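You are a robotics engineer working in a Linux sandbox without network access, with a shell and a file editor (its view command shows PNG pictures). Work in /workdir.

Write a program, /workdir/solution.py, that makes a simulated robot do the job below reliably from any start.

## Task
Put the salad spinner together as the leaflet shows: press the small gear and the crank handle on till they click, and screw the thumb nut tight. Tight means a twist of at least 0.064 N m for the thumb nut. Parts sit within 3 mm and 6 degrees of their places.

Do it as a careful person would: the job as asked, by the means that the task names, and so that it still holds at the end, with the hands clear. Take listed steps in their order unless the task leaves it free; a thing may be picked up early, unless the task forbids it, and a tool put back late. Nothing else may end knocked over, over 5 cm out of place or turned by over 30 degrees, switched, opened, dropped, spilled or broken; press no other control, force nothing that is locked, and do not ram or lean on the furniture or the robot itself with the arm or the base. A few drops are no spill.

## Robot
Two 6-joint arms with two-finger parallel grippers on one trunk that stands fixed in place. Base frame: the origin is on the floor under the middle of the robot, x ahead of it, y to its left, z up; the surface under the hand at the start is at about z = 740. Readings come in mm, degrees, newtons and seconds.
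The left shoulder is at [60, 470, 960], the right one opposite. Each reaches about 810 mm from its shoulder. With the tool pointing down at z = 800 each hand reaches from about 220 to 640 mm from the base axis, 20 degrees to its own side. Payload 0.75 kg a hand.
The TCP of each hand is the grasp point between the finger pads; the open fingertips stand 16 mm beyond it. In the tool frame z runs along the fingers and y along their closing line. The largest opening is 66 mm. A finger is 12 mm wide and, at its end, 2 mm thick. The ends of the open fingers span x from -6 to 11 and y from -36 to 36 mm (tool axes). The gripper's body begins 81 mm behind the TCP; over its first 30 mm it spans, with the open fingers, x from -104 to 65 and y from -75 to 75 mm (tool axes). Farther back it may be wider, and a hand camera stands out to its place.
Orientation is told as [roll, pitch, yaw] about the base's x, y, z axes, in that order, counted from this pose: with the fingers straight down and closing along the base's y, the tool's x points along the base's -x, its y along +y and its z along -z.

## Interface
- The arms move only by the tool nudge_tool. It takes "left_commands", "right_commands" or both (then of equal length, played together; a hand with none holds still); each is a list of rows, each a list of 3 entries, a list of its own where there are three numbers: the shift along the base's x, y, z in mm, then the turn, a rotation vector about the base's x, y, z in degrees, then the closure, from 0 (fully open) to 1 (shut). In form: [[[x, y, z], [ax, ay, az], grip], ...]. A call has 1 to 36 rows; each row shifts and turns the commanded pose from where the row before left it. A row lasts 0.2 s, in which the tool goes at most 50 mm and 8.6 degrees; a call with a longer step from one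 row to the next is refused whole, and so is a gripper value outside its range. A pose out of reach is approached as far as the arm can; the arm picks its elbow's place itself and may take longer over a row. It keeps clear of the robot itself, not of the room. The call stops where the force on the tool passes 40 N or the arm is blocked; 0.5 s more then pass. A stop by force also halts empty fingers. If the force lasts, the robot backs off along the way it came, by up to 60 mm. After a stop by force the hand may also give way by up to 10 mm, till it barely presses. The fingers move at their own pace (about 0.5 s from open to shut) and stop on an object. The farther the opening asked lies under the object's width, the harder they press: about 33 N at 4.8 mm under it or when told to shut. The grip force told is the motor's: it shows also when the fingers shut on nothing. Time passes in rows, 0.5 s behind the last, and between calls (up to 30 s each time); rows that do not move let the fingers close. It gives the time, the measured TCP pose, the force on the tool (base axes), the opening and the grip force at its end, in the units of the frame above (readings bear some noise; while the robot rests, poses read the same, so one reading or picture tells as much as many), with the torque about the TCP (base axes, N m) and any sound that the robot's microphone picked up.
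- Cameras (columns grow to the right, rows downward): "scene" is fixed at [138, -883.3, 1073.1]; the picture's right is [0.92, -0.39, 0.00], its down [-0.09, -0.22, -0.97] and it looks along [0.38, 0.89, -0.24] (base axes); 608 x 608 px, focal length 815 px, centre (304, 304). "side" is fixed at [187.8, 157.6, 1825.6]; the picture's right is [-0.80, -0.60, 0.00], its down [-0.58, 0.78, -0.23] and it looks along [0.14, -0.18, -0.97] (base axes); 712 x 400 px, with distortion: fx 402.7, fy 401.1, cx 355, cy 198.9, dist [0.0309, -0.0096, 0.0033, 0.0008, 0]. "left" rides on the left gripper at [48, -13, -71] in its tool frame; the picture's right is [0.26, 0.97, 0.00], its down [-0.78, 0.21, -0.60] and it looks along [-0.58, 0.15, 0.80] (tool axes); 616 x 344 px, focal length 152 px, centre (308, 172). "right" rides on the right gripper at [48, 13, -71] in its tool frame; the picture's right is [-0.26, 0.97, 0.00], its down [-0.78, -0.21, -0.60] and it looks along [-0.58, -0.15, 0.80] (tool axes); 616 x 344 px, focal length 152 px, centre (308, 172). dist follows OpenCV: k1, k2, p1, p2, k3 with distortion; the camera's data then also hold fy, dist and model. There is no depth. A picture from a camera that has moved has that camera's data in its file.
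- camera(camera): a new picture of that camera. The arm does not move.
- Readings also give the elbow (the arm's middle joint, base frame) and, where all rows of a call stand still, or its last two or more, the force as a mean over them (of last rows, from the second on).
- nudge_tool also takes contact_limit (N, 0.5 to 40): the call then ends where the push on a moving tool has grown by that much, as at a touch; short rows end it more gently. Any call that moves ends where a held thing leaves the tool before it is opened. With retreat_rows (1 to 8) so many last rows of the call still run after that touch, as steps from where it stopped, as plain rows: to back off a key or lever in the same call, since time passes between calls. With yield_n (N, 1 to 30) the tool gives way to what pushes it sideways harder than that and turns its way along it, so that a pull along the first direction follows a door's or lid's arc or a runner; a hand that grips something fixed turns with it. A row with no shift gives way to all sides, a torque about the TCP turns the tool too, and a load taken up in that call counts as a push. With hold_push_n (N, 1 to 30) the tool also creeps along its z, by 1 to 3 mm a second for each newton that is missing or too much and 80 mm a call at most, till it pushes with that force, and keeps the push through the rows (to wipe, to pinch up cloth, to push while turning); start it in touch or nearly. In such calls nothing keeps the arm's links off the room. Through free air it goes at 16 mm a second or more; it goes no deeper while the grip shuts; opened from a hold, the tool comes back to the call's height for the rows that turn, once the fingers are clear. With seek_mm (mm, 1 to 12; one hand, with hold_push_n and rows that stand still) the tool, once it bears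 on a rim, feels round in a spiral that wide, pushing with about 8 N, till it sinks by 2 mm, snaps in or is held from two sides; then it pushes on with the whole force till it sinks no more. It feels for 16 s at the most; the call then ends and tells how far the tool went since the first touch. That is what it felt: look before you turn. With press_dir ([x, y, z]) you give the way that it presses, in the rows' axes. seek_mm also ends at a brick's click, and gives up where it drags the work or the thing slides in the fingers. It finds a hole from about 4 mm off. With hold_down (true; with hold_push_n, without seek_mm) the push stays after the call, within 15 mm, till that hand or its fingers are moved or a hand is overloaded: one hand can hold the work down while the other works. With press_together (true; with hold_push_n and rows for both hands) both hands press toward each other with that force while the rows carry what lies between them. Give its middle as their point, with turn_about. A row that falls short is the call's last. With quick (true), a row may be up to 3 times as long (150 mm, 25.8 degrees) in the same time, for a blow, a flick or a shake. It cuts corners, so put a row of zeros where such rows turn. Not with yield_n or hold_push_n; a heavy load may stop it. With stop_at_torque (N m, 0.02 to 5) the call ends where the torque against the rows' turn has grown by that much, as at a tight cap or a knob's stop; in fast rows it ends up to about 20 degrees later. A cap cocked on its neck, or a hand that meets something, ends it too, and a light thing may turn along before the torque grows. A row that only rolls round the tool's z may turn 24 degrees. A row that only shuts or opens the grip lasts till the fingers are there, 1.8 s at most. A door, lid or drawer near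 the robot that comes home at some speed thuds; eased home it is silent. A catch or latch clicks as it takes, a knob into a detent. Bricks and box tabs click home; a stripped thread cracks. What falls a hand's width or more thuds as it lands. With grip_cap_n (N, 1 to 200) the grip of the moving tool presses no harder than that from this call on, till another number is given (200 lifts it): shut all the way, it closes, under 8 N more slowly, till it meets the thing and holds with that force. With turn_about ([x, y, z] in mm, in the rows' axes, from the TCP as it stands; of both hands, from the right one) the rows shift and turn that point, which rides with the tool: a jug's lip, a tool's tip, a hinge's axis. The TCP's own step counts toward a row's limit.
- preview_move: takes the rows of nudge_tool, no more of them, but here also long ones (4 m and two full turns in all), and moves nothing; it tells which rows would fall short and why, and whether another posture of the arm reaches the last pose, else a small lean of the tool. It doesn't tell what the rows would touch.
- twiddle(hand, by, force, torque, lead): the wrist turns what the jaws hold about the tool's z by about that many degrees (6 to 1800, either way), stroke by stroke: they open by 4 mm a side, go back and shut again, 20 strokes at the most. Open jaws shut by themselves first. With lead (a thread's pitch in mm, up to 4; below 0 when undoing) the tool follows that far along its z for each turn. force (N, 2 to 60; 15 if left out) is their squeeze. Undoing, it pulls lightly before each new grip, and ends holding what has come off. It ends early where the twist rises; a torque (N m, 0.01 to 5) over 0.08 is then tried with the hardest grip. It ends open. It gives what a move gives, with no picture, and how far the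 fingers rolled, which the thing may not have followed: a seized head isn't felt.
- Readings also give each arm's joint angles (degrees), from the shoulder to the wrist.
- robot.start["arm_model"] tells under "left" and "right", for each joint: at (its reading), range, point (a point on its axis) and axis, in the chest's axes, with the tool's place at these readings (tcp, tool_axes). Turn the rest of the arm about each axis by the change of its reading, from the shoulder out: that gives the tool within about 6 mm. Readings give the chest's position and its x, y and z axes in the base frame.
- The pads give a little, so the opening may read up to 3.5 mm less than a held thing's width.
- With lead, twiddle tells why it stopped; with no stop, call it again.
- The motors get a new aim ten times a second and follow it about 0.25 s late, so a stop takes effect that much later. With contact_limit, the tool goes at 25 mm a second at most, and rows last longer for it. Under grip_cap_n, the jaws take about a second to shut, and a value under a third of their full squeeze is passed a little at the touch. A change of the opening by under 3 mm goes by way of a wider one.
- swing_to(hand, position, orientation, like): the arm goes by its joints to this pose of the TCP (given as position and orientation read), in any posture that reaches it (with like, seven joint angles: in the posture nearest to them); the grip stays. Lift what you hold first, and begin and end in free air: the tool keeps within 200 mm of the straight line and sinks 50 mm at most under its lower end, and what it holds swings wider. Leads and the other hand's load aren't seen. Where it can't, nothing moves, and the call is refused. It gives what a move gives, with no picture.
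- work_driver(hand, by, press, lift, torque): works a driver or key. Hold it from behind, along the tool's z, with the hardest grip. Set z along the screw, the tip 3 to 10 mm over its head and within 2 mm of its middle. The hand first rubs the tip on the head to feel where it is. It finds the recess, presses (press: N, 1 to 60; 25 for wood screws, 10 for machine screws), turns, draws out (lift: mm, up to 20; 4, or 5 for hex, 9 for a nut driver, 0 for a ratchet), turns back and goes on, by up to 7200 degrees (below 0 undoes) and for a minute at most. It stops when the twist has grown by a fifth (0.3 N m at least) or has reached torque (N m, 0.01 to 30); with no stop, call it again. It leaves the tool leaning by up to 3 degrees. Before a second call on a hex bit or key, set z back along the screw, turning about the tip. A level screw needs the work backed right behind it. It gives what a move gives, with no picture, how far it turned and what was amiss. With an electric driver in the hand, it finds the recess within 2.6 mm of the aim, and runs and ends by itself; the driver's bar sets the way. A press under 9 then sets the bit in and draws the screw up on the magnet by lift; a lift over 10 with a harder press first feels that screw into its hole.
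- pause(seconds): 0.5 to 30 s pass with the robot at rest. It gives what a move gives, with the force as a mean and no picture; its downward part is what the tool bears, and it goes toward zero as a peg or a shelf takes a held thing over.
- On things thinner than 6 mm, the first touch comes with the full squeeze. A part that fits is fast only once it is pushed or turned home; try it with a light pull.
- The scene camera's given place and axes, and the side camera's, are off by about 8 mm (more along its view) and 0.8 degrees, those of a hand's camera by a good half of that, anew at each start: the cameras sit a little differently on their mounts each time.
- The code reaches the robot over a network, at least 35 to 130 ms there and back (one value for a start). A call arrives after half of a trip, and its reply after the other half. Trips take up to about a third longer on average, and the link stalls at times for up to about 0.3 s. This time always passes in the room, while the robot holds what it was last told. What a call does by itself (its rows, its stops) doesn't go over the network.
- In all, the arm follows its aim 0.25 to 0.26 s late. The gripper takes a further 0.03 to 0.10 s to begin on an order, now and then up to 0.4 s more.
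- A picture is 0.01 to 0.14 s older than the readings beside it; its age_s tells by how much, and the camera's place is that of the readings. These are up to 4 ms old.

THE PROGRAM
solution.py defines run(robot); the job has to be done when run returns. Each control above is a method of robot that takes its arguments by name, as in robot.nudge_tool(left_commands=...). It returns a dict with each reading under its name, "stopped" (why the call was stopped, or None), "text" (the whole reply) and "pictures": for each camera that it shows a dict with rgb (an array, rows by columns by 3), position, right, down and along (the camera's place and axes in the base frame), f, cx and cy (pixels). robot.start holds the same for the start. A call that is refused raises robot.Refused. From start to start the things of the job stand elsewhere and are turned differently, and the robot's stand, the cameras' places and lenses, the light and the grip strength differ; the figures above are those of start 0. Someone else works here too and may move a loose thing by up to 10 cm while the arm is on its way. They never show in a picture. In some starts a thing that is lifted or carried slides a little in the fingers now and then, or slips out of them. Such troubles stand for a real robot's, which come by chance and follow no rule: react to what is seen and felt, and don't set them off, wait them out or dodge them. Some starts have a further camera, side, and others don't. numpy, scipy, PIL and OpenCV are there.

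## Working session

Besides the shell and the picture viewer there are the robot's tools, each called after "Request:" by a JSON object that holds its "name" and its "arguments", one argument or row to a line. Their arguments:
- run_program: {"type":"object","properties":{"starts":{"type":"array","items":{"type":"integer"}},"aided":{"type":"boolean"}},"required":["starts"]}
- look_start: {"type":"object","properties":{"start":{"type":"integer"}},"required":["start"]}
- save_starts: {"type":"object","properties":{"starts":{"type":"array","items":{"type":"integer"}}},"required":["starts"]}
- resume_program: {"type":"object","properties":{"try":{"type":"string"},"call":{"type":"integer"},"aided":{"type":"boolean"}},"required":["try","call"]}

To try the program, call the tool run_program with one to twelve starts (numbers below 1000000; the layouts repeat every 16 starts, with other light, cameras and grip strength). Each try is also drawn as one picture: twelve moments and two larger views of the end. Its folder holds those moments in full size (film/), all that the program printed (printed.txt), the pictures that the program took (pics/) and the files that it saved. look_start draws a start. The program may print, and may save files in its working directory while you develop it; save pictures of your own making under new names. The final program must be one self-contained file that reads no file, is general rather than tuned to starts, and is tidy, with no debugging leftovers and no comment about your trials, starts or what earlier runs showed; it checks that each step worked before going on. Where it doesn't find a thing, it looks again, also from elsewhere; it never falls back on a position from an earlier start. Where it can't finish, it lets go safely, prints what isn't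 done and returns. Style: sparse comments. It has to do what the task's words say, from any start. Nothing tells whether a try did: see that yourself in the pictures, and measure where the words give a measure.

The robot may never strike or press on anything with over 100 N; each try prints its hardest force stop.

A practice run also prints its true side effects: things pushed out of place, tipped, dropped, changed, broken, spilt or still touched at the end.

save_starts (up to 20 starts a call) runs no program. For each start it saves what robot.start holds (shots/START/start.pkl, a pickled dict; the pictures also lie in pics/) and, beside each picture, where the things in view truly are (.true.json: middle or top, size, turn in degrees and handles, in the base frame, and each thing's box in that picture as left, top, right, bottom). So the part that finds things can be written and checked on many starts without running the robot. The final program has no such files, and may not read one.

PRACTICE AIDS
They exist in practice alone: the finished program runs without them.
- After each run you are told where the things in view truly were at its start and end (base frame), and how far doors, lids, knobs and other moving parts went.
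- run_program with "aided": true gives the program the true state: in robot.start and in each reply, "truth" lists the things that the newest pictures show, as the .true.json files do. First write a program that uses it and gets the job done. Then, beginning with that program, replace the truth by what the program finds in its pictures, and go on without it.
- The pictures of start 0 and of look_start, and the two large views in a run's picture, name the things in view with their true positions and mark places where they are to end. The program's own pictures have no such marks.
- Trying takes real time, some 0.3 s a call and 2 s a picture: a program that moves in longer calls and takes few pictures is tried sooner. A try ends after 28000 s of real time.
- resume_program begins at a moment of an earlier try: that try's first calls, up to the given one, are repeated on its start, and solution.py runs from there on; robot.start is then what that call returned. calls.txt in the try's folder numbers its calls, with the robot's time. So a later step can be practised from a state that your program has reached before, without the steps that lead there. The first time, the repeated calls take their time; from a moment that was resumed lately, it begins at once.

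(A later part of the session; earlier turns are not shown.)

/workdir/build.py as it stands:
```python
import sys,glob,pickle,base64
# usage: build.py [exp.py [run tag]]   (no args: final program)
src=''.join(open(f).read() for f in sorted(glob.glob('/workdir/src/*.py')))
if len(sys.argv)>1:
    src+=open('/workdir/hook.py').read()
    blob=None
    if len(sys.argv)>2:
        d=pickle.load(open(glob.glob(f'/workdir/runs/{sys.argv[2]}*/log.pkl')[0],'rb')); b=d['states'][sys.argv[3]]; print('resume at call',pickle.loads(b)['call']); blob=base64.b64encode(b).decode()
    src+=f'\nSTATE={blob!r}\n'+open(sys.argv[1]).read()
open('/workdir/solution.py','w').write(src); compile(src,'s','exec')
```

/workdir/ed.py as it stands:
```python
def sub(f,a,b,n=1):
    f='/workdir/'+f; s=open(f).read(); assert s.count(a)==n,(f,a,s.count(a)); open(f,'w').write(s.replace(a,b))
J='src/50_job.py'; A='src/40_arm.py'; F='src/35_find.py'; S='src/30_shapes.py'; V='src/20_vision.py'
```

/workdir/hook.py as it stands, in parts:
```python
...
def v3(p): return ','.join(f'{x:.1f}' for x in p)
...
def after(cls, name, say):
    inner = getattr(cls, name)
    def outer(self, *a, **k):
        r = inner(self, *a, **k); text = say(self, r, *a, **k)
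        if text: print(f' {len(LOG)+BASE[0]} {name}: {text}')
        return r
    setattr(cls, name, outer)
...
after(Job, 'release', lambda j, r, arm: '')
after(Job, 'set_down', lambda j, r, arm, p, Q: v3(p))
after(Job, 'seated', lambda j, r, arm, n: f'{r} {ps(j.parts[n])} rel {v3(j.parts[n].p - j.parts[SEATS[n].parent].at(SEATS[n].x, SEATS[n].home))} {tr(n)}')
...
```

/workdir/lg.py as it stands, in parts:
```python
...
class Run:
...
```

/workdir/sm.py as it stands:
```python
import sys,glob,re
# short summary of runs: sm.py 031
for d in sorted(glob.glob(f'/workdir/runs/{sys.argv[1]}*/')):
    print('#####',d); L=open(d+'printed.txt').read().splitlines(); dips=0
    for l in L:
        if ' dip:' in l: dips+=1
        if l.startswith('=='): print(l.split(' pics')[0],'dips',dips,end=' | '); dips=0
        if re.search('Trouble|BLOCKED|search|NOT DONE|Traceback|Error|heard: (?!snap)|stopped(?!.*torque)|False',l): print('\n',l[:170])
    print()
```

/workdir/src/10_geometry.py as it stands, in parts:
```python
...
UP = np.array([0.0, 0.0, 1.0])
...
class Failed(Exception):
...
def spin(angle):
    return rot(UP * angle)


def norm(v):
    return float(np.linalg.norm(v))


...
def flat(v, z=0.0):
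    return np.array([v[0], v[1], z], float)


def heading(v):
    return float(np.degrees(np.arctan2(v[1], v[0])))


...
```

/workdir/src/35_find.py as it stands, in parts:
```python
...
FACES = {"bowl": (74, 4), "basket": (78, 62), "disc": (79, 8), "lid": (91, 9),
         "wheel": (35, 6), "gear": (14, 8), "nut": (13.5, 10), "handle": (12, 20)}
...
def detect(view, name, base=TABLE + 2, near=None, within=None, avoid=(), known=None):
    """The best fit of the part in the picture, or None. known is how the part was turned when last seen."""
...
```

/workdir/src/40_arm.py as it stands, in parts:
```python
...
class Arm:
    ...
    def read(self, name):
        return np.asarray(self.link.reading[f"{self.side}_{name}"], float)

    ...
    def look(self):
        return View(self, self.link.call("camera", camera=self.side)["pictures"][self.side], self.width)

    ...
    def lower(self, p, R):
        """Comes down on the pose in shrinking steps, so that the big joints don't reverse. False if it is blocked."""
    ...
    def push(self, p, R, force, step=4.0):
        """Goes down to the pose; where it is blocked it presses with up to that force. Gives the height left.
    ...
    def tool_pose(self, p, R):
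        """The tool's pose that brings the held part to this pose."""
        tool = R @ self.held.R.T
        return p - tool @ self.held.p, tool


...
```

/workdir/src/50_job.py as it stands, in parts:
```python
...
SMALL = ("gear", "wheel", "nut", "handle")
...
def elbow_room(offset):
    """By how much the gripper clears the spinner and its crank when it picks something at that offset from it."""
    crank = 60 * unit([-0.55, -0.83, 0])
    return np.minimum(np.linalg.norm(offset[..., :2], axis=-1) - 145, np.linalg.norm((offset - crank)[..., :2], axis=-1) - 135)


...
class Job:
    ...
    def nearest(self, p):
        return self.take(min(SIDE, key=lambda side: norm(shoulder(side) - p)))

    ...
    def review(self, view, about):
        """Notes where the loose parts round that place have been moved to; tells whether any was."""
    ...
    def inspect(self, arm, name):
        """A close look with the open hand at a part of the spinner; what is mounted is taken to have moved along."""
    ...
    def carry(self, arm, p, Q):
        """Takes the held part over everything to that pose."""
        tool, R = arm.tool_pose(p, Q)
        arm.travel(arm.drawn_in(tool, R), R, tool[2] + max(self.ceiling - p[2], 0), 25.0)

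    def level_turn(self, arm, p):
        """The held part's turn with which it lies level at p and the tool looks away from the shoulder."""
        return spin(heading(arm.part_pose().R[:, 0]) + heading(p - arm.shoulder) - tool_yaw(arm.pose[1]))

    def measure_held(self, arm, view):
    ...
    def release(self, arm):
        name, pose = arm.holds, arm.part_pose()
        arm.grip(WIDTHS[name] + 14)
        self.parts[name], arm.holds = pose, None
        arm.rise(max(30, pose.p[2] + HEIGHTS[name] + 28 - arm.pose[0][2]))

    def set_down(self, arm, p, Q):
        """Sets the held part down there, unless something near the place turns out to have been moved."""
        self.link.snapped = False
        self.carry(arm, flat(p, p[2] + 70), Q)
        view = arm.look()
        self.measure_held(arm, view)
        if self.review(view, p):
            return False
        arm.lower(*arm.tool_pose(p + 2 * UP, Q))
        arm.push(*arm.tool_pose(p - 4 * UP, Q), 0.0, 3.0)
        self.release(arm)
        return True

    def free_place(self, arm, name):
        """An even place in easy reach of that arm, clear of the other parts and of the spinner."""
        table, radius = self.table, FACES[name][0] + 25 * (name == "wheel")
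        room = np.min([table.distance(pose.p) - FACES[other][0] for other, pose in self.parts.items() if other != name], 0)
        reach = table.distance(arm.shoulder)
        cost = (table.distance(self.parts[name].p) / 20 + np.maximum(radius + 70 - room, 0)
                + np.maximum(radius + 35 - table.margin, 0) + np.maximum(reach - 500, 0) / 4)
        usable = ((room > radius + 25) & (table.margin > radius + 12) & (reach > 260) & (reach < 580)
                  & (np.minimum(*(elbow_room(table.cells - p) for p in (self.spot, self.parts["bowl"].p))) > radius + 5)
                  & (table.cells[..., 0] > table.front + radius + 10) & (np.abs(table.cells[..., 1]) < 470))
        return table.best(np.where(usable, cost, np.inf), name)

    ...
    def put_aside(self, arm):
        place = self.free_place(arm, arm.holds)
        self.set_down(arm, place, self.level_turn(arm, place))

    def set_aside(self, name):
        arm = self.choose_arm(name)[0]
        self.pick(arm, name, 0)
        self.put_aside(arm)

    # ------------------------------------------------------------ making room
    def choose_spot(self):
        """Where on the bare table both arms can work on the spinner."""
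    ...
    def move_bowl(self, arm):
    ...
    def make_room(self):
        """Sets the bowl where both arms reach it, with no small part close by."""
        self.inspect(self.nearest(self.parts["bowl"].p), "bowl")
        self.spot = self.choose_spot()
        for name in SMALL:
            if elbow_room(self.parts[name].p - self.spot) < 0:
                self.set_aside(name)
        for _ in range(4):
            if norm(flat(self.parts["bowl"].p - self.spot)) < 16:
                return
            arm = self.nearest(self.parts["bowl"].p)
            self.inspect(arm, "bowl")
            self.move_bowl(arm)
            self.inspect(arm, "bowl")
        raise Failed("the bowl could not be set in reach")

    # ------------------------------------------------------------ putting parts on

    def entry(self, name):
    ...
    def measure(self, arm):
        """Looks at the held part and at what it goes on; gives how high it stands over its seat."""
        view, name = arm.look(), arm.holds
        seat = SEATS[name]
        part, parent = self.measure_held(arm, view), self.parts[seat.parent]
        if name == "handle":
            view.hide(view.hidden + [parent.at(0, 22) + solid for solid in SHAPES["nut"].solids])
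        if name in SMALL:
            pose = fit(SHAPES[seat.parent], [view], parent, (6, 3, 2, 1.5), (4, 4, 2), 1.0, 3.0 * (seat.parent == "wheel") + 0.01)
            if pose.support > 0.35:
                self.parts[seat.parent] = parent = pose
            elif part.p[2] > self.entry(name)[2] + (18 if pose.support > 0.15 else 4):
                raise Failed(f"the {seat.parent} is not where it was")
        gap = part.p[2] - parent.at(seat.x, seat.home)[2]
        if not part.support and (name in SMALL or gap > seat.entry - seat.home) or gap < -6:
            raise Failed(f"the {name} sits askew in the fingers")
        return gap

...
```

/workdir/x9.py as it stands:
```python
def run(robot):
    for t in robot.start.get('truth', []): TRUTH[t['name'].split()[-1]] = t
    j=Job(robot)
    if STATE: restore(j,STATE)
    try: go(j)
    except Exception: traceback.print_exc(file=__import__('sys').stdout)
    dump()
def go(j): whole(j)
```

```bash
cd /workdir && cat > e2.py <<'EOF'
from ed import *
s=open(J).read()
a=s.index('    def set_down(self'); b=s.index('    def free_place(self')
s=s[:a]+s[b:]
open(J,'w').write(s)
sub(J,'''        place = self.free_place(arm, arm.holds)
        self.set_down(arm, place, self.level_turn(arm, place))
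''','''        """Sets the held part down: a small one on a free place, a large one where it came from."""
        name, self.link.snapped = arm.holds, False
        for _ in range(3):
            p = self.free_place(arm, name) if name in SMALL else self.parts[name].p
            Q = self.level_turn(arm, p) if name in SMALL else spin(heading(self.parts[name].R[:, 0]))
            self.carry(arm, p + 70 * UP, Q)
            view = arm.look()
            self.measure_held(arm, view)
            if not self.review(view, p):
                break
        arm.lower(*arm.tool_pose(p + 2 * UP, Q))
        arm.push(*arm.tool_pose(p - 4 * UP, Q), 0.0, 3.0)
        self.release(arm)
''')
sub(J,'''                if name in SMALL:
                    self.put_aside(arm)
                else:
                    self.set_down(arm, self.parts[name].p, spin(heading(self.parts[name].R[:, 0])))
''','''                self.put_aside(arm)
''')
sub(J,'''        self.spot = self.choose_spot()
        for name in SMALL:
            if elbow_room(self.parts[name].p - self.spot) < 0:
                self.set_aside(name)
        for _ in range(4):
            if norm(flat(self.parts["bowl"].p - self.spot)) < 16:
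                return
            arm = self.nearest(self.parts["bowl"].p)
            self.inspect(arm, "bowl")
            self.move_bowl(arm)
            self.inspect(arm, "bowl")
        raise Failed("the bowl could not be set in reach")
''','''        self.spot = self.choose_spot()
        for _ in range(5):
            for name in SMALL:
                if elbow_room(self.parts[name].p - self.spot) < 0:
                    self.set_aside(name)
            if norm(flat(self.parts["bowl"].p - self.spot)) < 16:
                return
            arm = self.nearest(self.parts["bowl"].p)
            if self.review(self.inspect(arm, "bowl"), self.spot):
                self.spot = self.choose_spot()
            else:
                self.move_bowl(arm)
                self.inspect(arm, "bowl")
        raise Failed("the bowl could not be set in reach")
''')
sub('hook.py',"after(Job, 'set_down', lambda j, r, arm, p, Q: v3(p))","after(Job, 'free_place', lambda j, r, arm, n: v3(r))\nafter(Job, 'review', lambda j, r, v, p: 'MOVED ' + ' '.join(f'{n}{v3(q.p)}' for n, q in j.parts.items()) if r else '')")
sub('sm.py',"BLOCKED|","BLOCKED|MOVED|")
EOF
python3 e2.py; python3 build.py x9.py; cat > t37.py <<'EOF'
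# offline: would review() report false moves in the logged views?
from lg import *
import sys
for tag in sys.argv[1:]:
    r=Run(tag); n=0; bad=0
    for i,rec in enumerate(r.d['views']):
        if i<10 or i>26: continue
        try: v=r.view(i)
        except StopIteration: continue
        T=rec['truth']
        if v.width<60: continue
        P={k:np.array([*t['centre'][:2],t['foot_top_z'][0]]) for k,t in T.items() if k in FACES}
        for name,p in P.items():
            if name=='bowl' or p[2]>748 or norm(flat(p-v.p))>FACES[name][0]+260 or norm(flat(p-P['bowl']))<20: continue
            avoid=[(q,85) for o,q in P.items() if name in('gear','wheel','nut','handle') and o in('bowl','basket','disc','lid')]
            pose=detect(v,name,near=p,within=115,avoid=avoid); n+=1
            if pose and pose.score>.4 and norm(flat(pose.p-p))>22: bad+=1; print(tag,i,name,p,pose.p,pose.score)
    print(tag,n,bad)
EOF
time python3 t37.py 032_start25 032_start29 032_start16 031_start17 031_start19 031_start22 031_start28
```

```text
032_start25 48 0
032_start29 41 0
032_start16 40 0
031_start17 41 0
031_start19 41 0
031_start22 40 0
031_start28 43 0
real	0m46.903s
user	0m45.521s
sys	0m0.477s
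```

Request:
{"name": "run_program", "arguments": {
  "starts": [20,34,21,24,26,30,31],
  "aided": true
}}

```text
start 20: the program ran to its end; ended at 469 s after 381 calls; force stops 0; side effects: none; picture: runs/033_start20/film.png
truly, at the start (base frame, mm): spinner bowl middle [420.0, -29.0, 783.0], turned 83.0 degrees; spinner basket middle [429.0, 288.0, 776.0], turned -89.0 degrees; drive disc middle [584.0, 187.0, 766.0], turned -89.0 degrees; spinner lid middle [552.0, -310.0, 771.0], turned -90.0 degrees; crank wheel middle [372.0, -429.0, 762.0], turned 149.0 degrees; small gear middle [306.0, -170.0, 747.0], turned -55.0 degrees; thumb nut middle [422.0, -301.0, 751.0], turned -22.0 degrees; crank handle middle [334.0, -263.0, 759.0], turned -91.0 degrees; grey parts tray middle [505.0, 240.0, 746.0], turned -89.0 degrees; black parts tray middle [490.0, -355.0, 746.0], turned -90.0 degrees
truly, at the end (base frame, mm): spinner bowl middle [365.0, -3.0, 783.0], turned 87.0 degrees; spinner basket middle [365.0, -3.0, 781.0], turned -117.0 degrees; drive disc middle [365.0, -2.0, 829.0], turned -118.0 degrees; spinner lid middle [366.0, -2.0, 847.0], turned -127.0 degrees; crank wheel middle [330.0, -50.0, 859.0], turned -128.0 degrees; small gear middle [365.0, -2.0, 848.0], turned 40.0 degrees; thumb nut middle [336.0, -43.0, 870.0], turned 5.0 degrees; crank handle middle [306.0, -80.0, 878.0], turned -80.0 degrees; black parts tray middle [490.0, -355.0, 746.0], turned -90.0 degrees; grey parts tray middle [505.0, 240.0, 746.0], turned -89.0 degrees
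 47 wall 636
 293 inspect: wheel (338.4,-47.0,842.0 y-123 t0.2 s0.66/149) T(332,-54 z841 y-122 t0)
 293 find_nut: (338.1,-47.4,872.1 y0 t0.0 s0.98/49) T(337,-45 z871 y10 t0)
 300 roll: 302 tcp 338.0,-46.9,886.8 q6 149 T0.03 F-0 w26.2 T(336,-45 z871 y69 t0) T(365,-3 z820 y-125 t0)
 305 roll: 299 tcp 336.8,-46.0,887.2 q6 150 T0.02 F0 w26.1 T(335,-46 z869 y130 t0) T(364,-4 z819 y-125 t0)
 310 roll: 300 tcp 337.3,-46.6,887.1 q6 150 T-0.01 F-0 w26.1 T(335,-48 z868 y-169 t1) T(364,-6 z819 y-124 t1)
 315 roll: 299 tcp 337.7,-46.2,885.7 q6 149 T0.03 F-0 w25.8 T(336,-47 z867 y-108 t1) T(365,-6 z819 y-125 t1)
 320 roll: 300 tcp 337.0,-46.2,885.7 q6 149 T0.03 F-1 w26.1 T(335,-46 z866 y-47 t0) T(365,-6 z820 y-126 t0)
 325 roll: 300 tcp 336.9,-46.5,885.4 q6 149 T0.05 F0 w26.1 T(335,-47 z865 y14 t0) T(365,-6 z819 y-126 t0)
 330 roll: 300 tcp 337.1,-46.7,885.6 q6 149 T0.0 F1 w26.2 T(335,-47 z864 y75 t1) T(364,-6 z819 y-125 t1)
   [335] stopped in row 5 (right hand): the torque grew by the amount asked; the commanded pose is now the measured one
 335 roll: 299 tcp 340.4,-47.0,886.1 q6 -84 T-0.09 F1 w25.8 T(336,-43 z863 y8 t0) T(364,-1 z820 y-124 t0)
 338 find_nut: (338.6,-45.4,865.2 y0 t0.0 s0.78/53) T(336,-43 z863 y8 t0)
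 342 roll: 2 tcp 338.7,-45.7,886.1 q6 -83 T0.24 F14 w25.9 T(336,-43 z863 y7 t0) T(365,-2 z819 y-125 t0)
 343 roll: 2 tcp 339.0,-45.3,885.8 q6 -81 T0.24 F14 w25.9 T(336,-43 z863 y6 t0) T(366,-2 z820 y-126 t0)
 348 inspect: wheel (337.4,-44.8,842.2 y-129 t0.2 s0.72/170) T(329,-51 z841 y-128 t0)
 348 find_nut: (336.8,-45.4,865.9 y-0 t0.0 s0.98/50) T(336,-43 z863 y5 t0)
== 8 at call 348 clock 435.9 pics 61 cpu 49 wall 835
 350 inspect: wheel (337.2,-45.1,842.7 y-129 t0.0 s0.73/167) T(329,-51 z841 y-128 t0)
 359 pick: handle (334.3,-264.6,744.8 y0 t0.1 s0.98/52) r lean1 q6 -12 str346 w22.1 held 3.4,-0.0,27.2 T(334,-263 z769 y-91 t0)
 362 measure: gap 36.0 off 0.5,-1.0 held 3.5,0.3,27.8 s0.64 w22.1 (307.3,-83.5,900.4 y10 t3.9) T(306,-81 z899 y-80 t1) F-1 on (337.4,-45.2,842.8 y-130 t0.4 s0.80/40)
 366 measure: gap 24.7 off -0.7,0.4 held 4.1,0.7,24.7 s0.94 w22.1 (305.7,-82.8,889.2 y10 t4.8) T(305,-81 z883 y-80 t3) F2 on (337.2,-45.5,842.8 y-130 t1.0 s0.73/38)
 369 dip: (306.9,-83.3,877.6 y11 t4.0) T(306,-81 z872 y-80 t3) F1
   [372] heard: snap
 374 push: 0.0 (306.4,-83.2,866.4 y10 t0.1) T(306,-81 z861 y-80 t1) F2
 379 seated: True (307.8,-82.2,866.3 y-0 t0.1 s0.79/38) rel 1.3,0.7,2.3 T(306,-80 z863 y-80 t0)
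== 9 at call 379 clock 465.4 pics 66 cpu 50 wall 883

start 34: the program ran to its end; ended at 526 s after 416 calls; force stops 0; side effects: none; picture: runs/033_start34/film.png
truly, at the start (base frame, mm): spinner bowl middle [555.0, 84.0, 783.0], turned -99.0 degrees; spinner basket middle [423.0, 420.0, 776.0], turned -88.0 degrees; drive disc middle [580.0, 321.0, 766.0], turned -88.0 degrees; spinner lid middle [552.0, -160.0, 771.0], turned -90.0 degrees; crank wheel middle [388.0, -316.0, 762.0], turned -17.0 degrees; small gear middle [365.0, 28.0, 747.0], turned -134.0 degrees; thumb nut middle [291.0, -65.0, 747.0], turned 2.0 degrees; crank handle middle [290.0, -222.0, 755.0], turned -103.0 degrees; grey parts tray middle [500.0, 373.0, 746.0], turned -88.0 degrees; black parts tray middle [490.0, -205.0, 746.0], turned -90.0 degrees
truly, at the end (base frame, mm): spinner bowl middle [369.0, 31.0, 783.0], turned -107.0 degrees; spinner basket middle [369.0, 31.0, 781.0], turned -141.0 degrees; drive disc middle [368.0, 30.0, 829.0], turned -129.0 degrees; spinner lid middle [369.0, 29.0, 847.0], turned -120.0 degrees; crank wheel middle [339.0, -23.0, 859.0], turned -120.0 degrees; small gear middle [368.0, 30.0, 848.0], turned -136.0 degrees; thumb nut middle [343.0, -15.0, 870.0], turned 62.0 degrees; crank handle middle [320.0, -56.0, 878.0], turned -92.0 degrees; grey parts tray middle [500.0, 373.0, 746.0], turned -88.0 degrees; black parts tray middle [490.0, -207.0, 746.0], turned -90.0 degrees; green napkin middle [497.0, -536.0, 758.0]
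41.4,-12.4,883.1 q6 149 T0.04 F2 w26.3 T(337,-14 z866 y10 t1) T(364,29 z819 y-122 t0)
 349 roll: 299 tcp 341.9,-14.8,883.5 q6 150 T0.06 F1 w26.1 T(338,-14 z867 y71 t0) T(365,29 z821 y-122 t0)
 354 roll: 300 tcp 342.8,-13.1,883.6 q6 150 T0.0 F0 w25.9 T(339,-13 z864 y133 t1) T(366,30 z819 y-122 t0)
   [359] stopped in row 5 (right hand): the torque grew by the amount asked; the commanded pose is now the measured one
 359 roll: 300 tcp 342.9,-13.7,883.4 q6 -80 T-0.08 F1 w26.2 T(340,-13 z863 y64 t1) T(366,31 z819 y-120 t0)
 362 find_nut: (345.3,-14.1,862.9 y0 t0.0 s0.73/49) T(340,-13 z863 y63 t0)
 367 roll: 2 tcp 346.4,-13.8,882.7 q6 -80 T0.12 F15 w25.8 T(342,-12 z863 y63 t0) T(367,32 z819 y-120 t0)
 368 roll: 2 tcp 346.4,-14.2,882.1 q6 -78 T0.22 F12 w25.8 T(342,-12 z863 y62 t0) T(367,32 z819 y-120 t0)
   [374] stopped in row 2 (right hand): the torque grew by the amount asked; the commanded pose is now the measured one
 374 roll: 300 tcp 347.4,-15.1,882.7 q6 -144 T-0.07 F-2 w25.9 T(343,-14 z863 y68 t0) T(367,31 z820 y-118 t0)
 377 find_nut: (347.5,-14.3,862.3 y-0 t0.1 s0.73/52) T(343,-14 z863 y68 t0)
 380 roll: 2 tcp 347.9,-14.2,882.3 q6 -143 T0.12 F15 w25.8 T(344,-13 z863 y67 t0) T(368,32 z820 y-118 t0)
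 381 roll: 2 tcp 347.9,-14.2,882.3 q6 -141 T0.15 F11 w25.8 T(344,-13 z863 y65 t0) T(368,32 z820 y-118 t0)
 382 roll: 2 tcp 348.2,-13.6,882.3 q6 -139 T0.24 F14 w26.0 T(345,-13 z863 y63 t0) T(369,32 z820 y-119 t0)
 387 inspect: wheel (347.2,-13.9,840.4 y-121 t0.2 s0.66/151) T(338,-21 z841 y-121 t0)
 387 find_nut: (346.4,-14.5,863.9 y0 t0.0 s0.96/49) T(344,-13 z863 y62 t0)
== 8 at call 387 clock 495.0 pics 64 cpu 54 wall 971
 389 inspect: wheel (347.0,-14.4,840.3 y-121 t0.2 s0.74/178) T(338,-21 z841 y-121 t0)
 398 pick: handle (293.0,-223.3,740.2 y-0 t0.1 s0.94/49) r lean0 q6 -0 str344 w22.0 held 2.6,0.0,27.1 T(291,-222 z765 y-103 t0)
 401 measure: gap 37.7 off 0.7,-0.9 held 3.3,0.2,27.0 s0.53 w22.0 (322.2,-57.0,899.3 y11 t3.4) T(320,-55 z899 y-92 t0) F-1 on (347.2,-15.0,840.7 y-122 t0.7 s0.78/38)
 405 measure: gap 21.8 off 0.9,0.7 held 3.0,0.1,28.6 s0.68 w22.0 (322.2,-55.5,883.1 y11 t3.3) T(319,-55 z884 y-92 t3) F0 on (347.2,-14.9,840.7 y-122 t1.1 s0.71/40)
 406 dip: (323.8,-55.5,876.4 y11 t3.6) T(320,-55 z877 y-92 t3) F2
   [407] heard: snap
 409 push: 0.0 (322.7,-57.3,860.2 y11 t0.2) T(318,-58 z861 y-92 t2) F0
 414 seated: True (322.4,-58.0,864.7 y-0 t0.1 s0.75/39) rel 1.0,-2.1,2.9 T(320,-56 z863 y-92 t0)
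== 9 at call 414 clock 522.5 pics 69 cpu 56 wall 1019

start 21: the program ran to its end; ended at 491 s after 418 calls; force stops 0; side effects: none; picture: runs/033_start21/film.png
truly, at the start (base frame, mm): spinner bowl middle [515.0, -15.0, 783.0], turned -90.0 degrees; spinner basket middle [440.0, 305.0, 776.0], turned -93.0 degrees; drive disc middle [586.0, 192.0, 766.0], turned -93.0 degrees; spinner lid middle [552.0, -260.0, 771.0], turned -90.0 degrees; crank wheel middle [382.0, -359.0, 762.0], turned -7.0 degrees; small gear middle [365.0, 42.0, 747.0], turned 97.0 degrees; thumb nut middle [377.0, -127.0, 747.0], turned 94.0 degrees; crank handle middle [333.0, -274.0, 759.0], turned 179.0 degrees; black parts tray middle [490.0, -305.0, 746.0], turned -90.0 degrees; grey parts tray middle [511.0, 251.0, 746.0], turned -93.0 degrees
truly, at the end (base frame, mm): spinner bowl middle [391.0, 3.0, 783.0], turned -88.0 degrees; spinner basket middle [391.0, 3.0, 781.0], turned -124.0 degrees; drive disc middle [392.0, 3.0, 829.0], turned -101.0 degrees; spinner lid middle [393.0, 3.0, 847.0], turned -133.0 degrees; crank wheel middle [352.0, -41.0, 859.0], turned -130.0 degrees; small gear middle [392.0, 3.0, 848.0], turned 120.0 degrees; thumb nut middle [358.0, -34.0, 870.0], turned 86.0 degrees; crank handle middle [328.0, -70.0, 878.0], turned 160.0 degrees; black parts tray middle [490.0, -305.0, 746.0], turned -90.0 degrees; grey parts tray middle [511.0, 251.0, 746.0], turned -93.0 degrees; green napkin middle [497.0, -636.0, 758.0]
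p 368.2,-36.8,883.5 q6 150 T-0.01 F-0 w26.0 T(357,-39 z865 y105 t0) T(389,0 z820 y-130 t0)
 360 roll: 299 tcp 368.8,-37.3,883.6 q6 149 T0.0 F0 w26.4 T(358,-39 z864 y167 t0) T(390,0 z820 y-130 t0)
   [365] stopped in row 6 (right hand): the torque grew by the amount asked; the commanded pose is now the measured one
 365 roll: 300 tcp 372.3,-39.4,884.1 q6 -64 T-0.13 F1 w25.4 T(359,-34 z863 y94 t0) T(391,5 z820 y-130 t0)
 368 find_nut: (370.4,-35.2,862.8 y-0 t0.1 s0.76/47) T(359,-34 z863 y94 t0)
 372 roll: 2 tcp 370.1,-35.2,883.0 q6 -63 T0.07 F11 w26.5 T(359,-34 z863 y94 t0) T(391,5 z820 y-130 t0)
 373 roll: 2 tcp 370.1,-35.1,882.3 q6 -61 T0.08 F9 w26.6 T(359,-34 z863 y94 t0) T(391,5 z820 y-130 t0)
 374 roll: 2 tcp 370.0,-34.8,881.2 q6 -58 T-0.02 F13 w26.6 T(359,-34 z863 y94 t0) T(391,5 z820 y-130 t0)
 375 roll: 2 tcp 369.7,-34.8,880.5 q6 -55 T0.08 F8 w26.2 T(359,-34 z863 y94 t0) T(391,5 z820 y-130 t0)
 376 roll: 2 tcp 369.7,-34.7,880.4 q6 -54 T0.16 F6 w26.0 T(359,-34 z863 y93 t0) T(391,5 z820 y-130 t0)
 377 roll: 2 tcp 369.7,-34.7,880.4 q6 -51 T0.15 F6 w26.0 T(359,-34 z863 y91 t0) T(391,5 z820 y-130 t0)
 378 roll: 2 tcp 369.7,-34.7,880.3 q6 -49 T0.15 F6 w26.0 T(359,-34 z863 y89 t0) T(391,5 z820 y-130 t0)
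 379 roll: 2 tcp 369.7,-34.7,880.2 q6 -46 T0.17 F6 w26.0 T(359,-34 z863 y88 t0) T(392,4 z820 y-131 t0)
 380 roll: 2 tcp 369.7,-34.5,880.0 q6 -44 T0.23 F6 w26.0 T(359,-34 z863 y87 t0) T(393,4 z820 y-132 t0)
 385 inspect: wheel (369.3,-35.5,841.1 y-131 t0.1 s0.74/164) T(352,-42 z841 y-132 t0)
 385 find_nut: (369.0,-35.3,863.1 y0 t0.0 s0.98/48) T(358,-34 z863 y86 t0)
== 8 at call 385 clock 458.7 pics 64 cpu 50 wall 957
 387 inspect: wheel (369.1,-35.5,839.9 y-131 t0.3 s0.76/172) T(352,-42 z841 y-132 t0)
 396 pick: handle (343.8,-275.5,744.0 y0 t0.1 s1.00/50) r lean0 q6 -37 str351 w21.5 held 1.2,0.0,26.9 T(337,-273 z770 y179 t0)
 399 measure: gap 35.4 off -1.2,-1.0 held 1.1,0.1,24.8 s0.94 w21.5 (335.5,-72.0,897.3 y-19 t1.4) T(325,-70 z895 y160 t1) F-2 on (368.2,-34.8,839.7 y-131 t0.1 s0.58/18)
 403 measure: gap 21.7 off -0.8,0.7 held 1.4,0.1,24.4 s0.92 w21.5 (335.7,-71.1,883.7 y-19 t0.1) T(325,-70 z881 y160 t0) F2 on (367.7,-35.2,839.4 y-130 t0.1 s0.76/16)
 406 dip: (336.8,-72.2,876.3 y-19 t0.7) T(326,-71 z874 y160 t1) F3
   [409] heard: snap
 411 push: 0.0 (337.7,-72.5,863.7 y-19 t0.4) T(327,-71 z861 y160 t1) F3
 416 seated: True (338.1,-71.9,863.6 y-0 t0.1 s0.66/31) rel 1.5,-0.2,2.2 T(328,-70 z863 y160 t0)
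== 9 at call 416 clock 487.8 pics 69 cpu 52 wall 1009

start 24: the program ran to its end; ended at 529 s after 417 calls; force stops 0; side effects: none; picture: runs/033_start24/film.png
truly, at the start (base frame, mm): spinner bowl middle [522.0, -18.0, 783.0], turned -84.0 degrees; spinner basket middle [434.0, 330.0, 776.0], turned -91.0 degrees; drive disc middle [585.0, 223.0, 766.0], turned -91.0 degrees; spinner lid middle [540.0, -243.0, 771.0], turned -86.0 degrees; crank wheel middle [370.0, -371.0, 762.0], turned -131.0 degrees; small gear middle [370.0, 37.0, 747.0], turned 30.0 degrees; thumb nut middle [547.0, -378.0, 751.0], turned -62.0 degrees; crank handle middle [477.0, -377.0, 759.0], turned -174.0 degrees; black parts tray middle [481.0, -291.0, 746.0], turned -86.0 degrees; grey parts tray middle [508.0, 279.0, 746.0], turned -91.0 degrees
truly, at the end (base frame, mm): spinner bowl middle [417.0, 7.0, 783.0], turned -82.0 degrees; spinner basket middle [417.0, 7.0, 781.0], turned -124.0 degrees; drive disc middle [417.0, 8.0, 829.0], turned -119.0 degrees; spinner lid middle [418.0, 8.0, 847.0], turned -134.0 degrees; crank wheel middle [377.0, -36.0, 859.0], turned -132.0 degrees; small gear middle [417.0, 8.0, 848.0], turned 55.0 degrees; thumb nut middle [383.0, -29.0, 870.0], turned -27.0 degrees; crank handle middle [351.0, -64.0, 878.0], turned -133.0 degrees; black parts tray middle [481.0, -291.0, 746.0], turned -86.0 degrees; grey parts tray middle [508.0, 279.0, 746.0], turned -91.0 degrees; green napkin middle [497.0, -636.0, 758.0]
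.0 s0.87/48) rel -0.7,0.1,0.1 T(385,-32 z871 y-21 t0)
== 7 at call 326 clock 383.7 pics 63 cpu 52 wall 772
 329 inspect: wheel (379.6,-27.4,838.7 y-122 t0.2 s0.66/172) T(380,-40 z841 y-123 t0)
 329 find_nut: (378.7,-28.1,869.0 y-0 t0.0 s0.95/53) T(385,-32 z871 y-21 t0)
 336 roll: 303 tcp 377.0,-28.1,879.1 q6 150 T0.02 F-0 w26.0 T(383,-33 z870 y37 t0) T(416,6 z820 y-131 t0)
 341 roll: 300 tcp 376.6,-28.4,881.4 q6 149 T-0.01 F-0 w26.1 T(382,-33 z871 y98 t1) T(416,4 z820 y-131 t1)
 346 roll: 299 tcp 377.4,-27.8,883.2 q6 149 T0.02 F-0 w25.7 T(383,-35 z869 y160 t0) T(415,4 z820 y-129 t0)
 351 roll: 300 tcp 377.8,-27.3,883.7 q6 150 T-0.01 F3 w25.9 T(383,-34 z866 y-140 t0) T(416,5 z820 y-131 t0)
 356 roll: 300 tcp 377.4,-28.0,884.8 q6 149 T0.0 F0 w26.1 T(383,-34 z866 y-79 t0) T(416,4 z820 y-131 t0)
 361 roll: 300 tcp 377.9,-27.3,882.5 q6 150 T-0.03 F0 w26.1 T(383,-33 z865 y-19 t0) T(418,5 z819 y-132 t0)
 366 roll: 300 tcp 377.3,-26.7,884.2 q6 150 T-0.03 F0 w26.2 T(383,-32 z865 y41 t1) T(418,5 z819 y-133 t1)
   [371] stopped in row 5 (right hand): the torque grew by the amount asked; the commanded pose is now the measured one
 371 roll: 300 tcp 378.6,-27.5,883.9 q6 -82 T-0.07 F-0 w26.1 T(382,-30 z863 y-25 t0) T(416,8 z819 y-132 t0)
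 374 find_nut: (377.3,-25.1,861.3 y-0 t0.0 s0.78/58) T(382,-30 z863 y-25 t0)
 379 roll: 2 tcp 376.7,-24.4,882.3 q6 -81 T0.22 F10 w26.4 T(383,-29 z863 y-26 t0) T(418,8 z820 y-133 t0)
 384 inspect: wheel (377.3,-24.0,838.6 y-132 t0.1 s0.73/178) T(377,-36 z841 y-132 t0)
 384 find_nut: (376.1,-25.0,862.5 y0 t0.0 s1.00/56) T(383,-29 z863 y-27 t0)
== 8 at call 384 clock 492.0 pics 66 cpu 54 wall 989
 386 inspect: wheel (377.3,-24.0,838.9 y-132 t0.1 s0.73/190) T(377,-36 z841 y-132 t0)
 395 pick: handle (473.5,-372.4,745.0 y-0 t0.1 s1.00/56) r lean0 q6 -2 str430 w22.1 held 4.2,-0.0,27.3 T(478,-375 z769 y-175 t1)
 398 measure: gap 35.0 off 0.4,-0.3 held 3.7,0.3,28.0 s0.70 w22.1 (345.5,-60.4,895.8 y42 t4.0) T(352,-64 z896 y-133 t1) F-2 on (377.4,-24.3,839.0 y-132 t0.3 s0.78/39)
 402 measure: gap 23.6 off 0.7,-0.5 held 3.9,0.3,27.7 s0.72 w22.1 (345.4,-61.3,884.2 y42 t0.2) T(351,-66 z883 y-134 t4) F2 on (377.0,-24.5,839.0 y-132 t0.9 s0.63/33)
 405 dip: (344.2,-62.3,873.7 y42 t0.8) T(350,-66 z874 y-134 t3) F1
   [408] heard: snap
 410 push: 0.0 (344.8,-61.6,860.3 y42 t0.1) T(350,-66 z860 y-133 t3) F3
 415 seated: True (344.9,-60.4,863.1 y-0 t0.1 s0.75/40) rel 0.2,0.1,2.8 T(351,-64 z863 y-133 t0)
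== 9 at call 415 clock 525.4 pics 71 cpu 56 wall 1050

start 26: the program ran to its end; ended at 532 s after 419 calls; force stops 0; side effects: none; picture: runs/033_start26/film.png
truly, at the start (base frame, mm): spinner bowl middle [533.0, 48.0, 783.0], turned -77.0 degrees; spinner basket middle [426.0, 393.0, 776.0], turned -94.0 degrees; drive disc middle [571.0, 276.0, 766.0], turned -94.0 degrees; spinner lid middle [552.0, -210.0, 771.0], turned -90.0 degrees; crank wheel middle [381.0, -310.0, 762.0], turned 57.0 degrees; small gear middle [589.0, -342.0, 751.0], turned 129.0 degrees; thumb nut middle [316.0, 2.0, 747.0], turned 106.0 degrees; crank handle middle [347.0, -154.0, 759.0], turned -48.0 degrees; grey parts tray middle [497.0, 337.0, 746.0], turned -94.0 degrees; black parts tray middle [490.0, -255.0, 746.0], turned -90.0 degrees
truly, at the end (base frame, mm): spinner bowl middle [403.0, 8.0, 783.0], turned -87.0 degrees; spinner basket middle [403.0, 7.0, 781.0], turned -147.0 degrees; drive disc middle [402.0, 7.0, 829.0], turned -148.0 degrees; spinner lid middle [403.0, 8.0, 847.0], turned -136.0 degrees; crank wheel middle [360.0, -34.0, 859.0], turned -135.0 degrees; small gear middle [402.0, 7.0, 848.0], turned -127.0 degrees; thumb nut middle [366.0, -27.0, 870.0], turned 88.0 degrees; crank handle middle [333.0, -61.0, 878.0], turned -40.0 degrees; grey parts tray middle [497.0, 337.0, 746.0], turned -94.0 degrees; black parts tray middle [490.0, -255.0, 746.0], turned -90.0 degrees; green napkin middle [497.0, -586.0, 758.0]
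 wall 783
 332 inspect: wheel (377.9,-25.8,838.7 y-122 t0.0 s0.66/155) T(362,-37 z841 y-123 t0)
 332 find_nut: (376.7,-26.2,869.3 y-0 t0.0 s1.00/53) T(366,-29 z871 y99 t0)
 339 roll: 302 tcp 375.8,-26.5,883.1 q6 150 T0.04 F-0 w26.4 T(365,-28 z872 y158 t1) T(397,11 z820 y-130 t1)
 344 roll: 300 tcp 376.0,-23.9,884.2 q6 150 T0.0 F-1 w26.0 T(364,-28 z869 y-141 t1) T(397,11 z819 y-130 t1)
 349 roll: 300 tcp 375.7,-24.8,882.1 q6 150 T0.01 F0 w25.8 T(364,-29 z869 y-80 t0) T(396,10 z820 y-129 t0)
 354 roll: 300 tcp 376.2,-25.2,882.4 q6 149 T0.05 F0 w26.3 T(365,-29 z868 y-19 t1) T(396,10 z819 y-129 t1)
 359 roll: 300 tcp 375.3,-23.2,882.7 q6 149 T0.02 F1 w26.3 T(364,-28 z866 y42 t1) T(397,11 z819 y-130 t1)
 364 roll: 299 tcp 376.4,-26.0,880.5 q6 149 T-0.02 F-0 w26.5 T(365,-29 z865 y105 t0) T(397,11 z819 y-129 t0)
 369 roll: 300 tcp 375.9,-26.4,880.4 q6 149 T0.05 F3 w26.9 T(364,-29 z863 y166 t0) T(396,11 z820 y-128 t0)
   [374] stopped in row 6 (right hand): the torque grew by the amount asked; the commanded pose is now the measured one
 374 roll: 300 tcp 377.8,-27.0,883.7 q6 -72 T-0.06 F1 w26.6 T(365,-29 z863 y91 t1) T(401,8 z820 y-134 t1)
 377 find_nut: (377.7,-26.2,862.3 y-0 t0.0 s0.77/53) T(366,-29 z863 y91 t0)
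 381 roll: 2 tcp 377.3,-25.5,883.5 q6 -71 T0.17 F13 w26.6 T(366,-29 z863 y90 t0) T(401,8 z820 y-134 t0)
 382 roll: 2 tcp 377.4,-25.4,883.1 q6 -69 T0.23 F10 w26.6 T(366,-29 z863 y89 t0) T(402,7 z820 y-135 t0)
 387 inspect: wheel (376.2,-25.3,838.8 y-134 t0.0 s0.72/176) T(358,-36 z841 y-135 t0)
 387 find_nut: (374.8,-26.6,863.6 y0 t0.0 s1.00/53) T(365,-29 z863 y89 t0)
== 8 at call 387 clock 500.8 pics 69 cpu 58 wall 997
 389 inspect: wheel (376.2,-25.4,838.6 y-134 t0.1 s0.72/167) T(358,-36 z841 y-135 t0)
 398 pick: handle (380.2,-194.8,745.6 y-0 t0.1 s1.00/53) r lean0 q6 -1 str428 w22.4 held 2.8,0.0,26.7 T(370,-197 z770 y-54 t0)
 401 measure: gap 40.9 off -3.7,1.1 held 2.5,0.5,26.1 s0.92 w22.4 (339.0,-59.0,901.2 y15 t0.5) T(329,-61 z898 y-40 t1) F-2 on (376.3,-25.5,838.7 y-134 t0.4 s0.63/31)
 404 measure: gap 22.5 off 2.0,-0.4 held 2.7,0.6,25.9 s0.82 w22.4 (344.0,-61.0,883.0 y15 t0.2) T(334,-62 z880 y-40 t0) F1 on (375.6,-25.6,839.0 y-134 t0.8 s0.72/23)
 408 dip: (342.1,-61.2,877.2 y15 t0.6) T(332,-63 z874 y-39 t0) F7
   [410] heard: snap
 412 push: 0.0 (342.4,-59.5,864.0 y15 t0.5) T(332,-61 z861 y-40 t1) F6
 417 seated: True (343.9,-57.7,862.6 y-0 t0.0 s0.63/31) rel 1.8,2.7,2.3 T(333,-61 z863 y-40 t0)
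== 9 at call 417 clock 528.7 pics 74 cpu 60 wall 1047

start 30: the program ran to its end; ended at 478 s after 389 calls; force stops 0; side effects: none; picture: runs/033_start30/film.png
truly, at the start (base frame, mm): spinner bowl middle [486.0, 50.0, 783.0], turned -173.0 degrees; spinner basket middle [475.0, 373.0, 776.0], turned -84.0 degrees; drive disc middle [638.0, 285.0, 766.0], turned -84.0 degrees; spinner lid middle [606.0, -231.0, 771.0], turned -85.0 degrees; crank wheel middle [445.0, -325.0, 762.0], turned -90.0 degrees; small gear middle [446.0, -80.0, 747.0], turned 88.0 degrees; thumb nut middle [349.0, -287.0, 747.0], turned 167.0 degrees; crank handle middle [491.0, -450.0, 755.0], turned -14.0 degrees; black parts tray middle [540.0, -255.0, 746.0], turned -90.0 degrees; grey parts tray middle [555.0, 331.0, 746.0], turned -84.0 degrees
truly, at the end (base frame, mm): spinner bowl middle [404.0, 8.0, 783.0], turned -175.0 degrees; spinner basket middle [404.0, 8.0, 781.0], turned -127.0 degrees; drive disc middle [404.0, 7.0, 829.0], turned -123.0 degrees; spinner lid middle [405.0, 8.0, 847.0], turned -133.0 degrees; crank wheel middle [364.0, -37.0, 859.0], turned -133.0 degrees; small gear middle [404.0, 7.0, 848.0], turned 64.0 degrees; thumb nut middle [371.0, -30.0, 870.0], turned -174.0 degrees; crank handle middle [338.0, -65.0, 878.0], turned 40.0 degrees; black parts tray middle [540.0, -255.0, 746.0], turned -90.0 degrees; grey parts tray middle [555.0, 331.0, 746.0], turned -84.0 degrees; green napkin middle [547.0, -586.0, 758.0]
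-39.3,883.0 q6 149 T0.0 F-0 w26.5 T(370,-32 z865 y-102 t1) T(404,5 z819 y-132 t1)
   [338] stopped in row 6 (right hand): the torque grew by the amount asked; the commanded pose is now the measured one
 338 roll: 300 tcp 373.8,-39.0,883.9 q6 -78 T-0.09 F2 w26.6 T(371,-31 z863 y-165 t0) T(402,9 z820 y-128 t0)
 341 find_nut: (372.9,-37.9,864.3 y-0 t0.1 s0.77/58) T(371,-32 z863 y-165 t0)
 344 roll: 2 tcp 372.6,-39.2,882.1 q6 -78 T0.15 F12 w26.6 T(370,-32 z863 y-166 t0) T(402,8 z820 y-129 t0)
 345 roll: 2 tcp 372.7,-39.0,881.5 q6 -75 T0.09 F12 w26.6 T(370,-32 z863 y-167 t0) T(402,8 z820 y-129 t0)
 346 roll: 2 tcp 372.6,-39.1,881.3 q6 -72 T0.06 F9 w26.4 T(371,-32 z863 y-167 t0) T(402,8 z820 y-129 t0)
 347 roll: 2 tcp 372.6,-39.2,880.9 q6 -70 T0.05 F8 w26.2 T(371,-32 z863 y-167 t0) T(402,8 z820 y-129 t0)
 348 roll: 2 tcp 372.6,-39.3,880.4 q6 -68 T0.08 F8 w26.1 T(371,-32 z863 y-167 t0) T(402,8 z820 y-129 t0)
 349 roll: 2 tcp 372.4,-39.3,880.4 q6 -65 T0.1 F7 w26.1 T(371,-32 z863 y-167 t0) T(402,8 z820 y-129 t0)
 350 roll: 2 tcp 372.4,-39.2,880.1 q6 -63 T0.14 F6 w26.2 T(371,-32 z863 y-168 t0) T(402,8 z820 y-129 t0)
 351 roll: 2 tcp 372.3,-39.2,880.0 q6 -60 T0.1 F7 w26.2 T(371,-32 z863 y-170 t0) T(402,8 z820 y-129 t0)
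 352 roll: 2 tcp 372.4,-39.1,879.9 q6 -58 T0.21 F6 w26.2 T(371,-32 z863 y-171 t0) T(403,7 z820 y-130 t0)
 353 roll: 2 tcp 372.5,-39.0,879.9 q6 -55 T0.2 F6 w26.2 T(371,-31 z863 y-173 t0) T(405,7 z820 y-132 t0)
 358 inspect: wheel (371.5,-37.0,841.9 y-135 t0.0 s0.71/178) T(363,-38 z841 y-134 t0)
 358 find_nut: (370.7,-38.2,865.4 y-0 t0.0 s0.98/55) T(370,-31 z863 y-174 t0)
== 8 at call 358 clock 443.8 pics 62 cpu 53 wall 873
 360 inspect: wheel (370.9,-36.6,841.9 y-135 t0.4 s0.75/189) T(363,-38 z841 y-134 t0)
 369 pick: handle (484.7,-456.9,739.8 y0 t0.1 s0.98/53) r lean1 q6 1 str430 w22.0 held 2.0,0.0,27.4 T(494,-451 z764 y-14 t1)
 372 measure: gap 39.6 off -2.5,0.7 held 3.0,0.2,25.7 s0.95 w22.0 (334.3,-70.8,903.0 y54 t0.7) T(334,-64 z899 y40 t1) F-1 on (370.7,-37.0,842.0 y-135 t0.7 s0.85/40)
 376 measure: gap 21.4 off -0.3,0.9 held 3.2,0.3,25.4 s0.86 w22.0 (336.0,-71.3,884.9 y53 t0.3) T(336,-65 z881 y39 t0) F3 on (370.2,-37.4,842.0 y-135 t1.0 s0.79/22)
 377 dip: (334.9,-72.2,877.7 y54 t0.8) T(335,-65 z873 y40 t1) F2
   [380] heard: snap
 382 push: 0.0 (336.7,-72.0,865.9 y54 t0.2) T(337,-65 z862 y40 t1) F-1
 387 seated: True (337.4,-72.0,865.6 y-0 t0.1 s0.65/34) rel 1.0,-0.0,2.3 T(338,-65 z863 y40 t0)
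== 9 at call 387 clock 474.3 pics 67 cpu 55 wall 922

start 31: the program ran to its end; ended at 508 s after 373 calls; force stops 0; side effects: none; picture: runs/033_start31/film.png
truly, at the start (base frame, mm): spinner bowl middle [512.0, 53.0, 783.0], turned 179.0 degrees; spinner basket middle [375.0, 384.0, 776.0], turned -96.0 degrees; drive disc middle [516.0, 264.0, 766.0], turned -96.0 degrees; spinner lid middle [491.0, -214.0, 771.0], turned -87.0 degrees; crank wheel middle [332.0, -299.0, 762.0], turned -51.0 degrees; small gear middle [510.0, -364.0, 751.0], turned 118.0 degrees; thumb nut middle [269.0, 54.0, 747.0], turned -4.0 degrees; crank handle middle [417.0, -396.0, 759.0], turned 115.0 degrees; black parts tray middle [432.0, -262.0, 746.0], turned -87.0 degrees; grey parts tray middle [444.0, 326.0, 746.0], turned -96.0 degrees
truly, at the end (base frame, mm): spinner bowl middle [358.0, -7.0, 783.0], turned 176.0 degrees; spinner basket middle [358.0, -7.0, 781.0], turned -137.0 degrees; drive disc middle [358.0, -6.0, 829.0], turned -124.0 degrees; spinner lid middle [358.0, -5.0, 847.0], turned -125.0 degrees; crank wheel middle [324.0, -54.0, 859.0], turned -122.0 degrees; small gear middle [358.0, -6.0, 848.0], turned -176.0 degrees; thumb nut middle [329.0, -47.0, 870.0], turned -17.0 degrees; crank handle middle [304.0, -87.0, 878.0], turned 160.0 degrees; grey parts tray middle [444.0, 326.0, 746.0], turned -96.0 degrees; black parts tray middle [434.0, -266.0, 746.0], turned -87.0 degrees; green napkin middle [447.0, -586.0, 758.0]
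 285 inspect: wheel (334.8,-47.4,839.6 y-121 t0.2 s0.69/142) T(324,-57 z841 y-122 t0)
 285 find_nut: (334.3,-47.6,869.3 y-0 t0.0 s0.94/45) T(329,-49 z871 y-17 t0)
 292 roll: 301 tcp 332.1,-47.2,883.8 q6 150 T0.02 F-2 w26.1 T(326,-47 z872 y42 t1) T(359,-9 z819 y-130 t1)
 297 roll: 300 tcp 331.8,-45.7,884.6 q6 150 T0.03 F-2 w26.1 T(326,-50 z870 y103 t1) T(357,-9 z820 y-128 t1)
 302 roll: 301 tcp 333.7,-47.2,885.0 q6 150 T-0.01 F0 w26.0 T(328,-51 z869 y165 t1) T(358,-10 z821 y-126 t1)
 307 roll: 300 tcp 334.1,-47.6,884.0 q6 150 T0.02 F0 w26.2 T(328,-51 z868 y-134 t1) T(359,-10 z820 y-126 t1)
 312 roll: 300 tcp 334.9,-48.1,884.6 q6 150 T0.01 F-0 w26.3 T(329,-50 z866 y-75 t0) T(359,-9 z819 y-126 t0)
 317 roll: 300 tcp 334.7,-47.6,884.9 q6 150 T0.01 F1 w26.0 T(329,-50 z865 y-15 t1) T(359,-9 z819 y-127 t0)
 322 roll: 299 tcp 333.3,-46.6,884.5 q6 150 T0.05 F-0 w26.2 T(327,-50 z864 y46 t1) T(357,-9 z819 y-126 t1)
   [327] stopped in row 4 (right hand): the torque grew by the amount asked; the commanded pose is now the measured one
 327 roll: 300 tcp 336.5,-47.8,885.0 q6 -91 T-0.1 F-1 w26.0 T(328,-48 z863 y-13 t0) T(356,-6 z820 y-124 t0)
 330 find_nut: (334.3,-46.7,861.6 y0 t0.0 s0.79/48) T(328,-48 z863 y-13 t0)
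 334 roll: 2 tcp 335.3,-45.6,885.0 q6 -90 T0.15 F14 w26.2 T(329,-47 z863 y-15 t0) T(357,-5 z820 y-124 t0)
 335 roll: 2 tcp 335.4,-45.4,885.0 q6 -88 T0.23 F15 w26.1 T(329,-47 z863 y-16 t0) T(357,-5 z820 y-124 t0)
 340 inspect: wheel (334.6,-45.6,840.0 y-121 t0.1 s0.72/165) T(324,-55 z841 y-122 t0)
 340 find_nut: (333.7,-45.8,862.3 y-0 t0.0 s0.96/47) T(328,-47 z863 y-17 t0)
== 8 at call 340 clock 467.9 pics 60 cpu 50 wall 898
 342 inspect: wheel (334.9,-45.4,839.4 y-122 t0.1 s0.76/156) T(324,-55 z841 y-122 t0)
 353 pick: handle (428.5,-397.2,745.2 y-0 t0.0 s1.00/49) r lean0 q6 -1 str380 w22.1 held 2.1,-0.0,27.3 T(420,-400 z769 y115 t0)
 356 measure: gap 36.8 off 2.7,0.6 held 1.5,0.2,27.3 s0.62 w22.1 (312.2,-85.6,898.6 y46 t3.3) T(307,-87 z898 y160 t0) F-1 on (334.8,-45.3,839.7 y-122 t0.1 s0.85/47)
 360 measure: gap 21.7 off 1.1,0.3 held 1.2,0.2,27.8 s0.79 w22.1 (309.9,-86.6,883.3 y46 t0.2) T(304,-89 z883 y160 t3) F3 on (334.4,-45.9,839.9 y-122 t0.6 s0.70/33)
 361 dip: (308.7,-88.6,874.6 y46 t1.2) T(302,-90 z875 y160 t2) F3
   [364] heard: snap
 366 push: 0.0 (309.5,-86.4,860.8 y46 t0.2) T(303,-88 z861 y160 t2) F2
 371 seated: True (309.3,-86.6,863.4 y-0 t0.1 s0.73/35) rel 0.4,0.2,2.0 T(304,-87 z863 y160 t0)
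== 9 at call 371 clock 504.5 pics 66 cpu 52 wall 951
```

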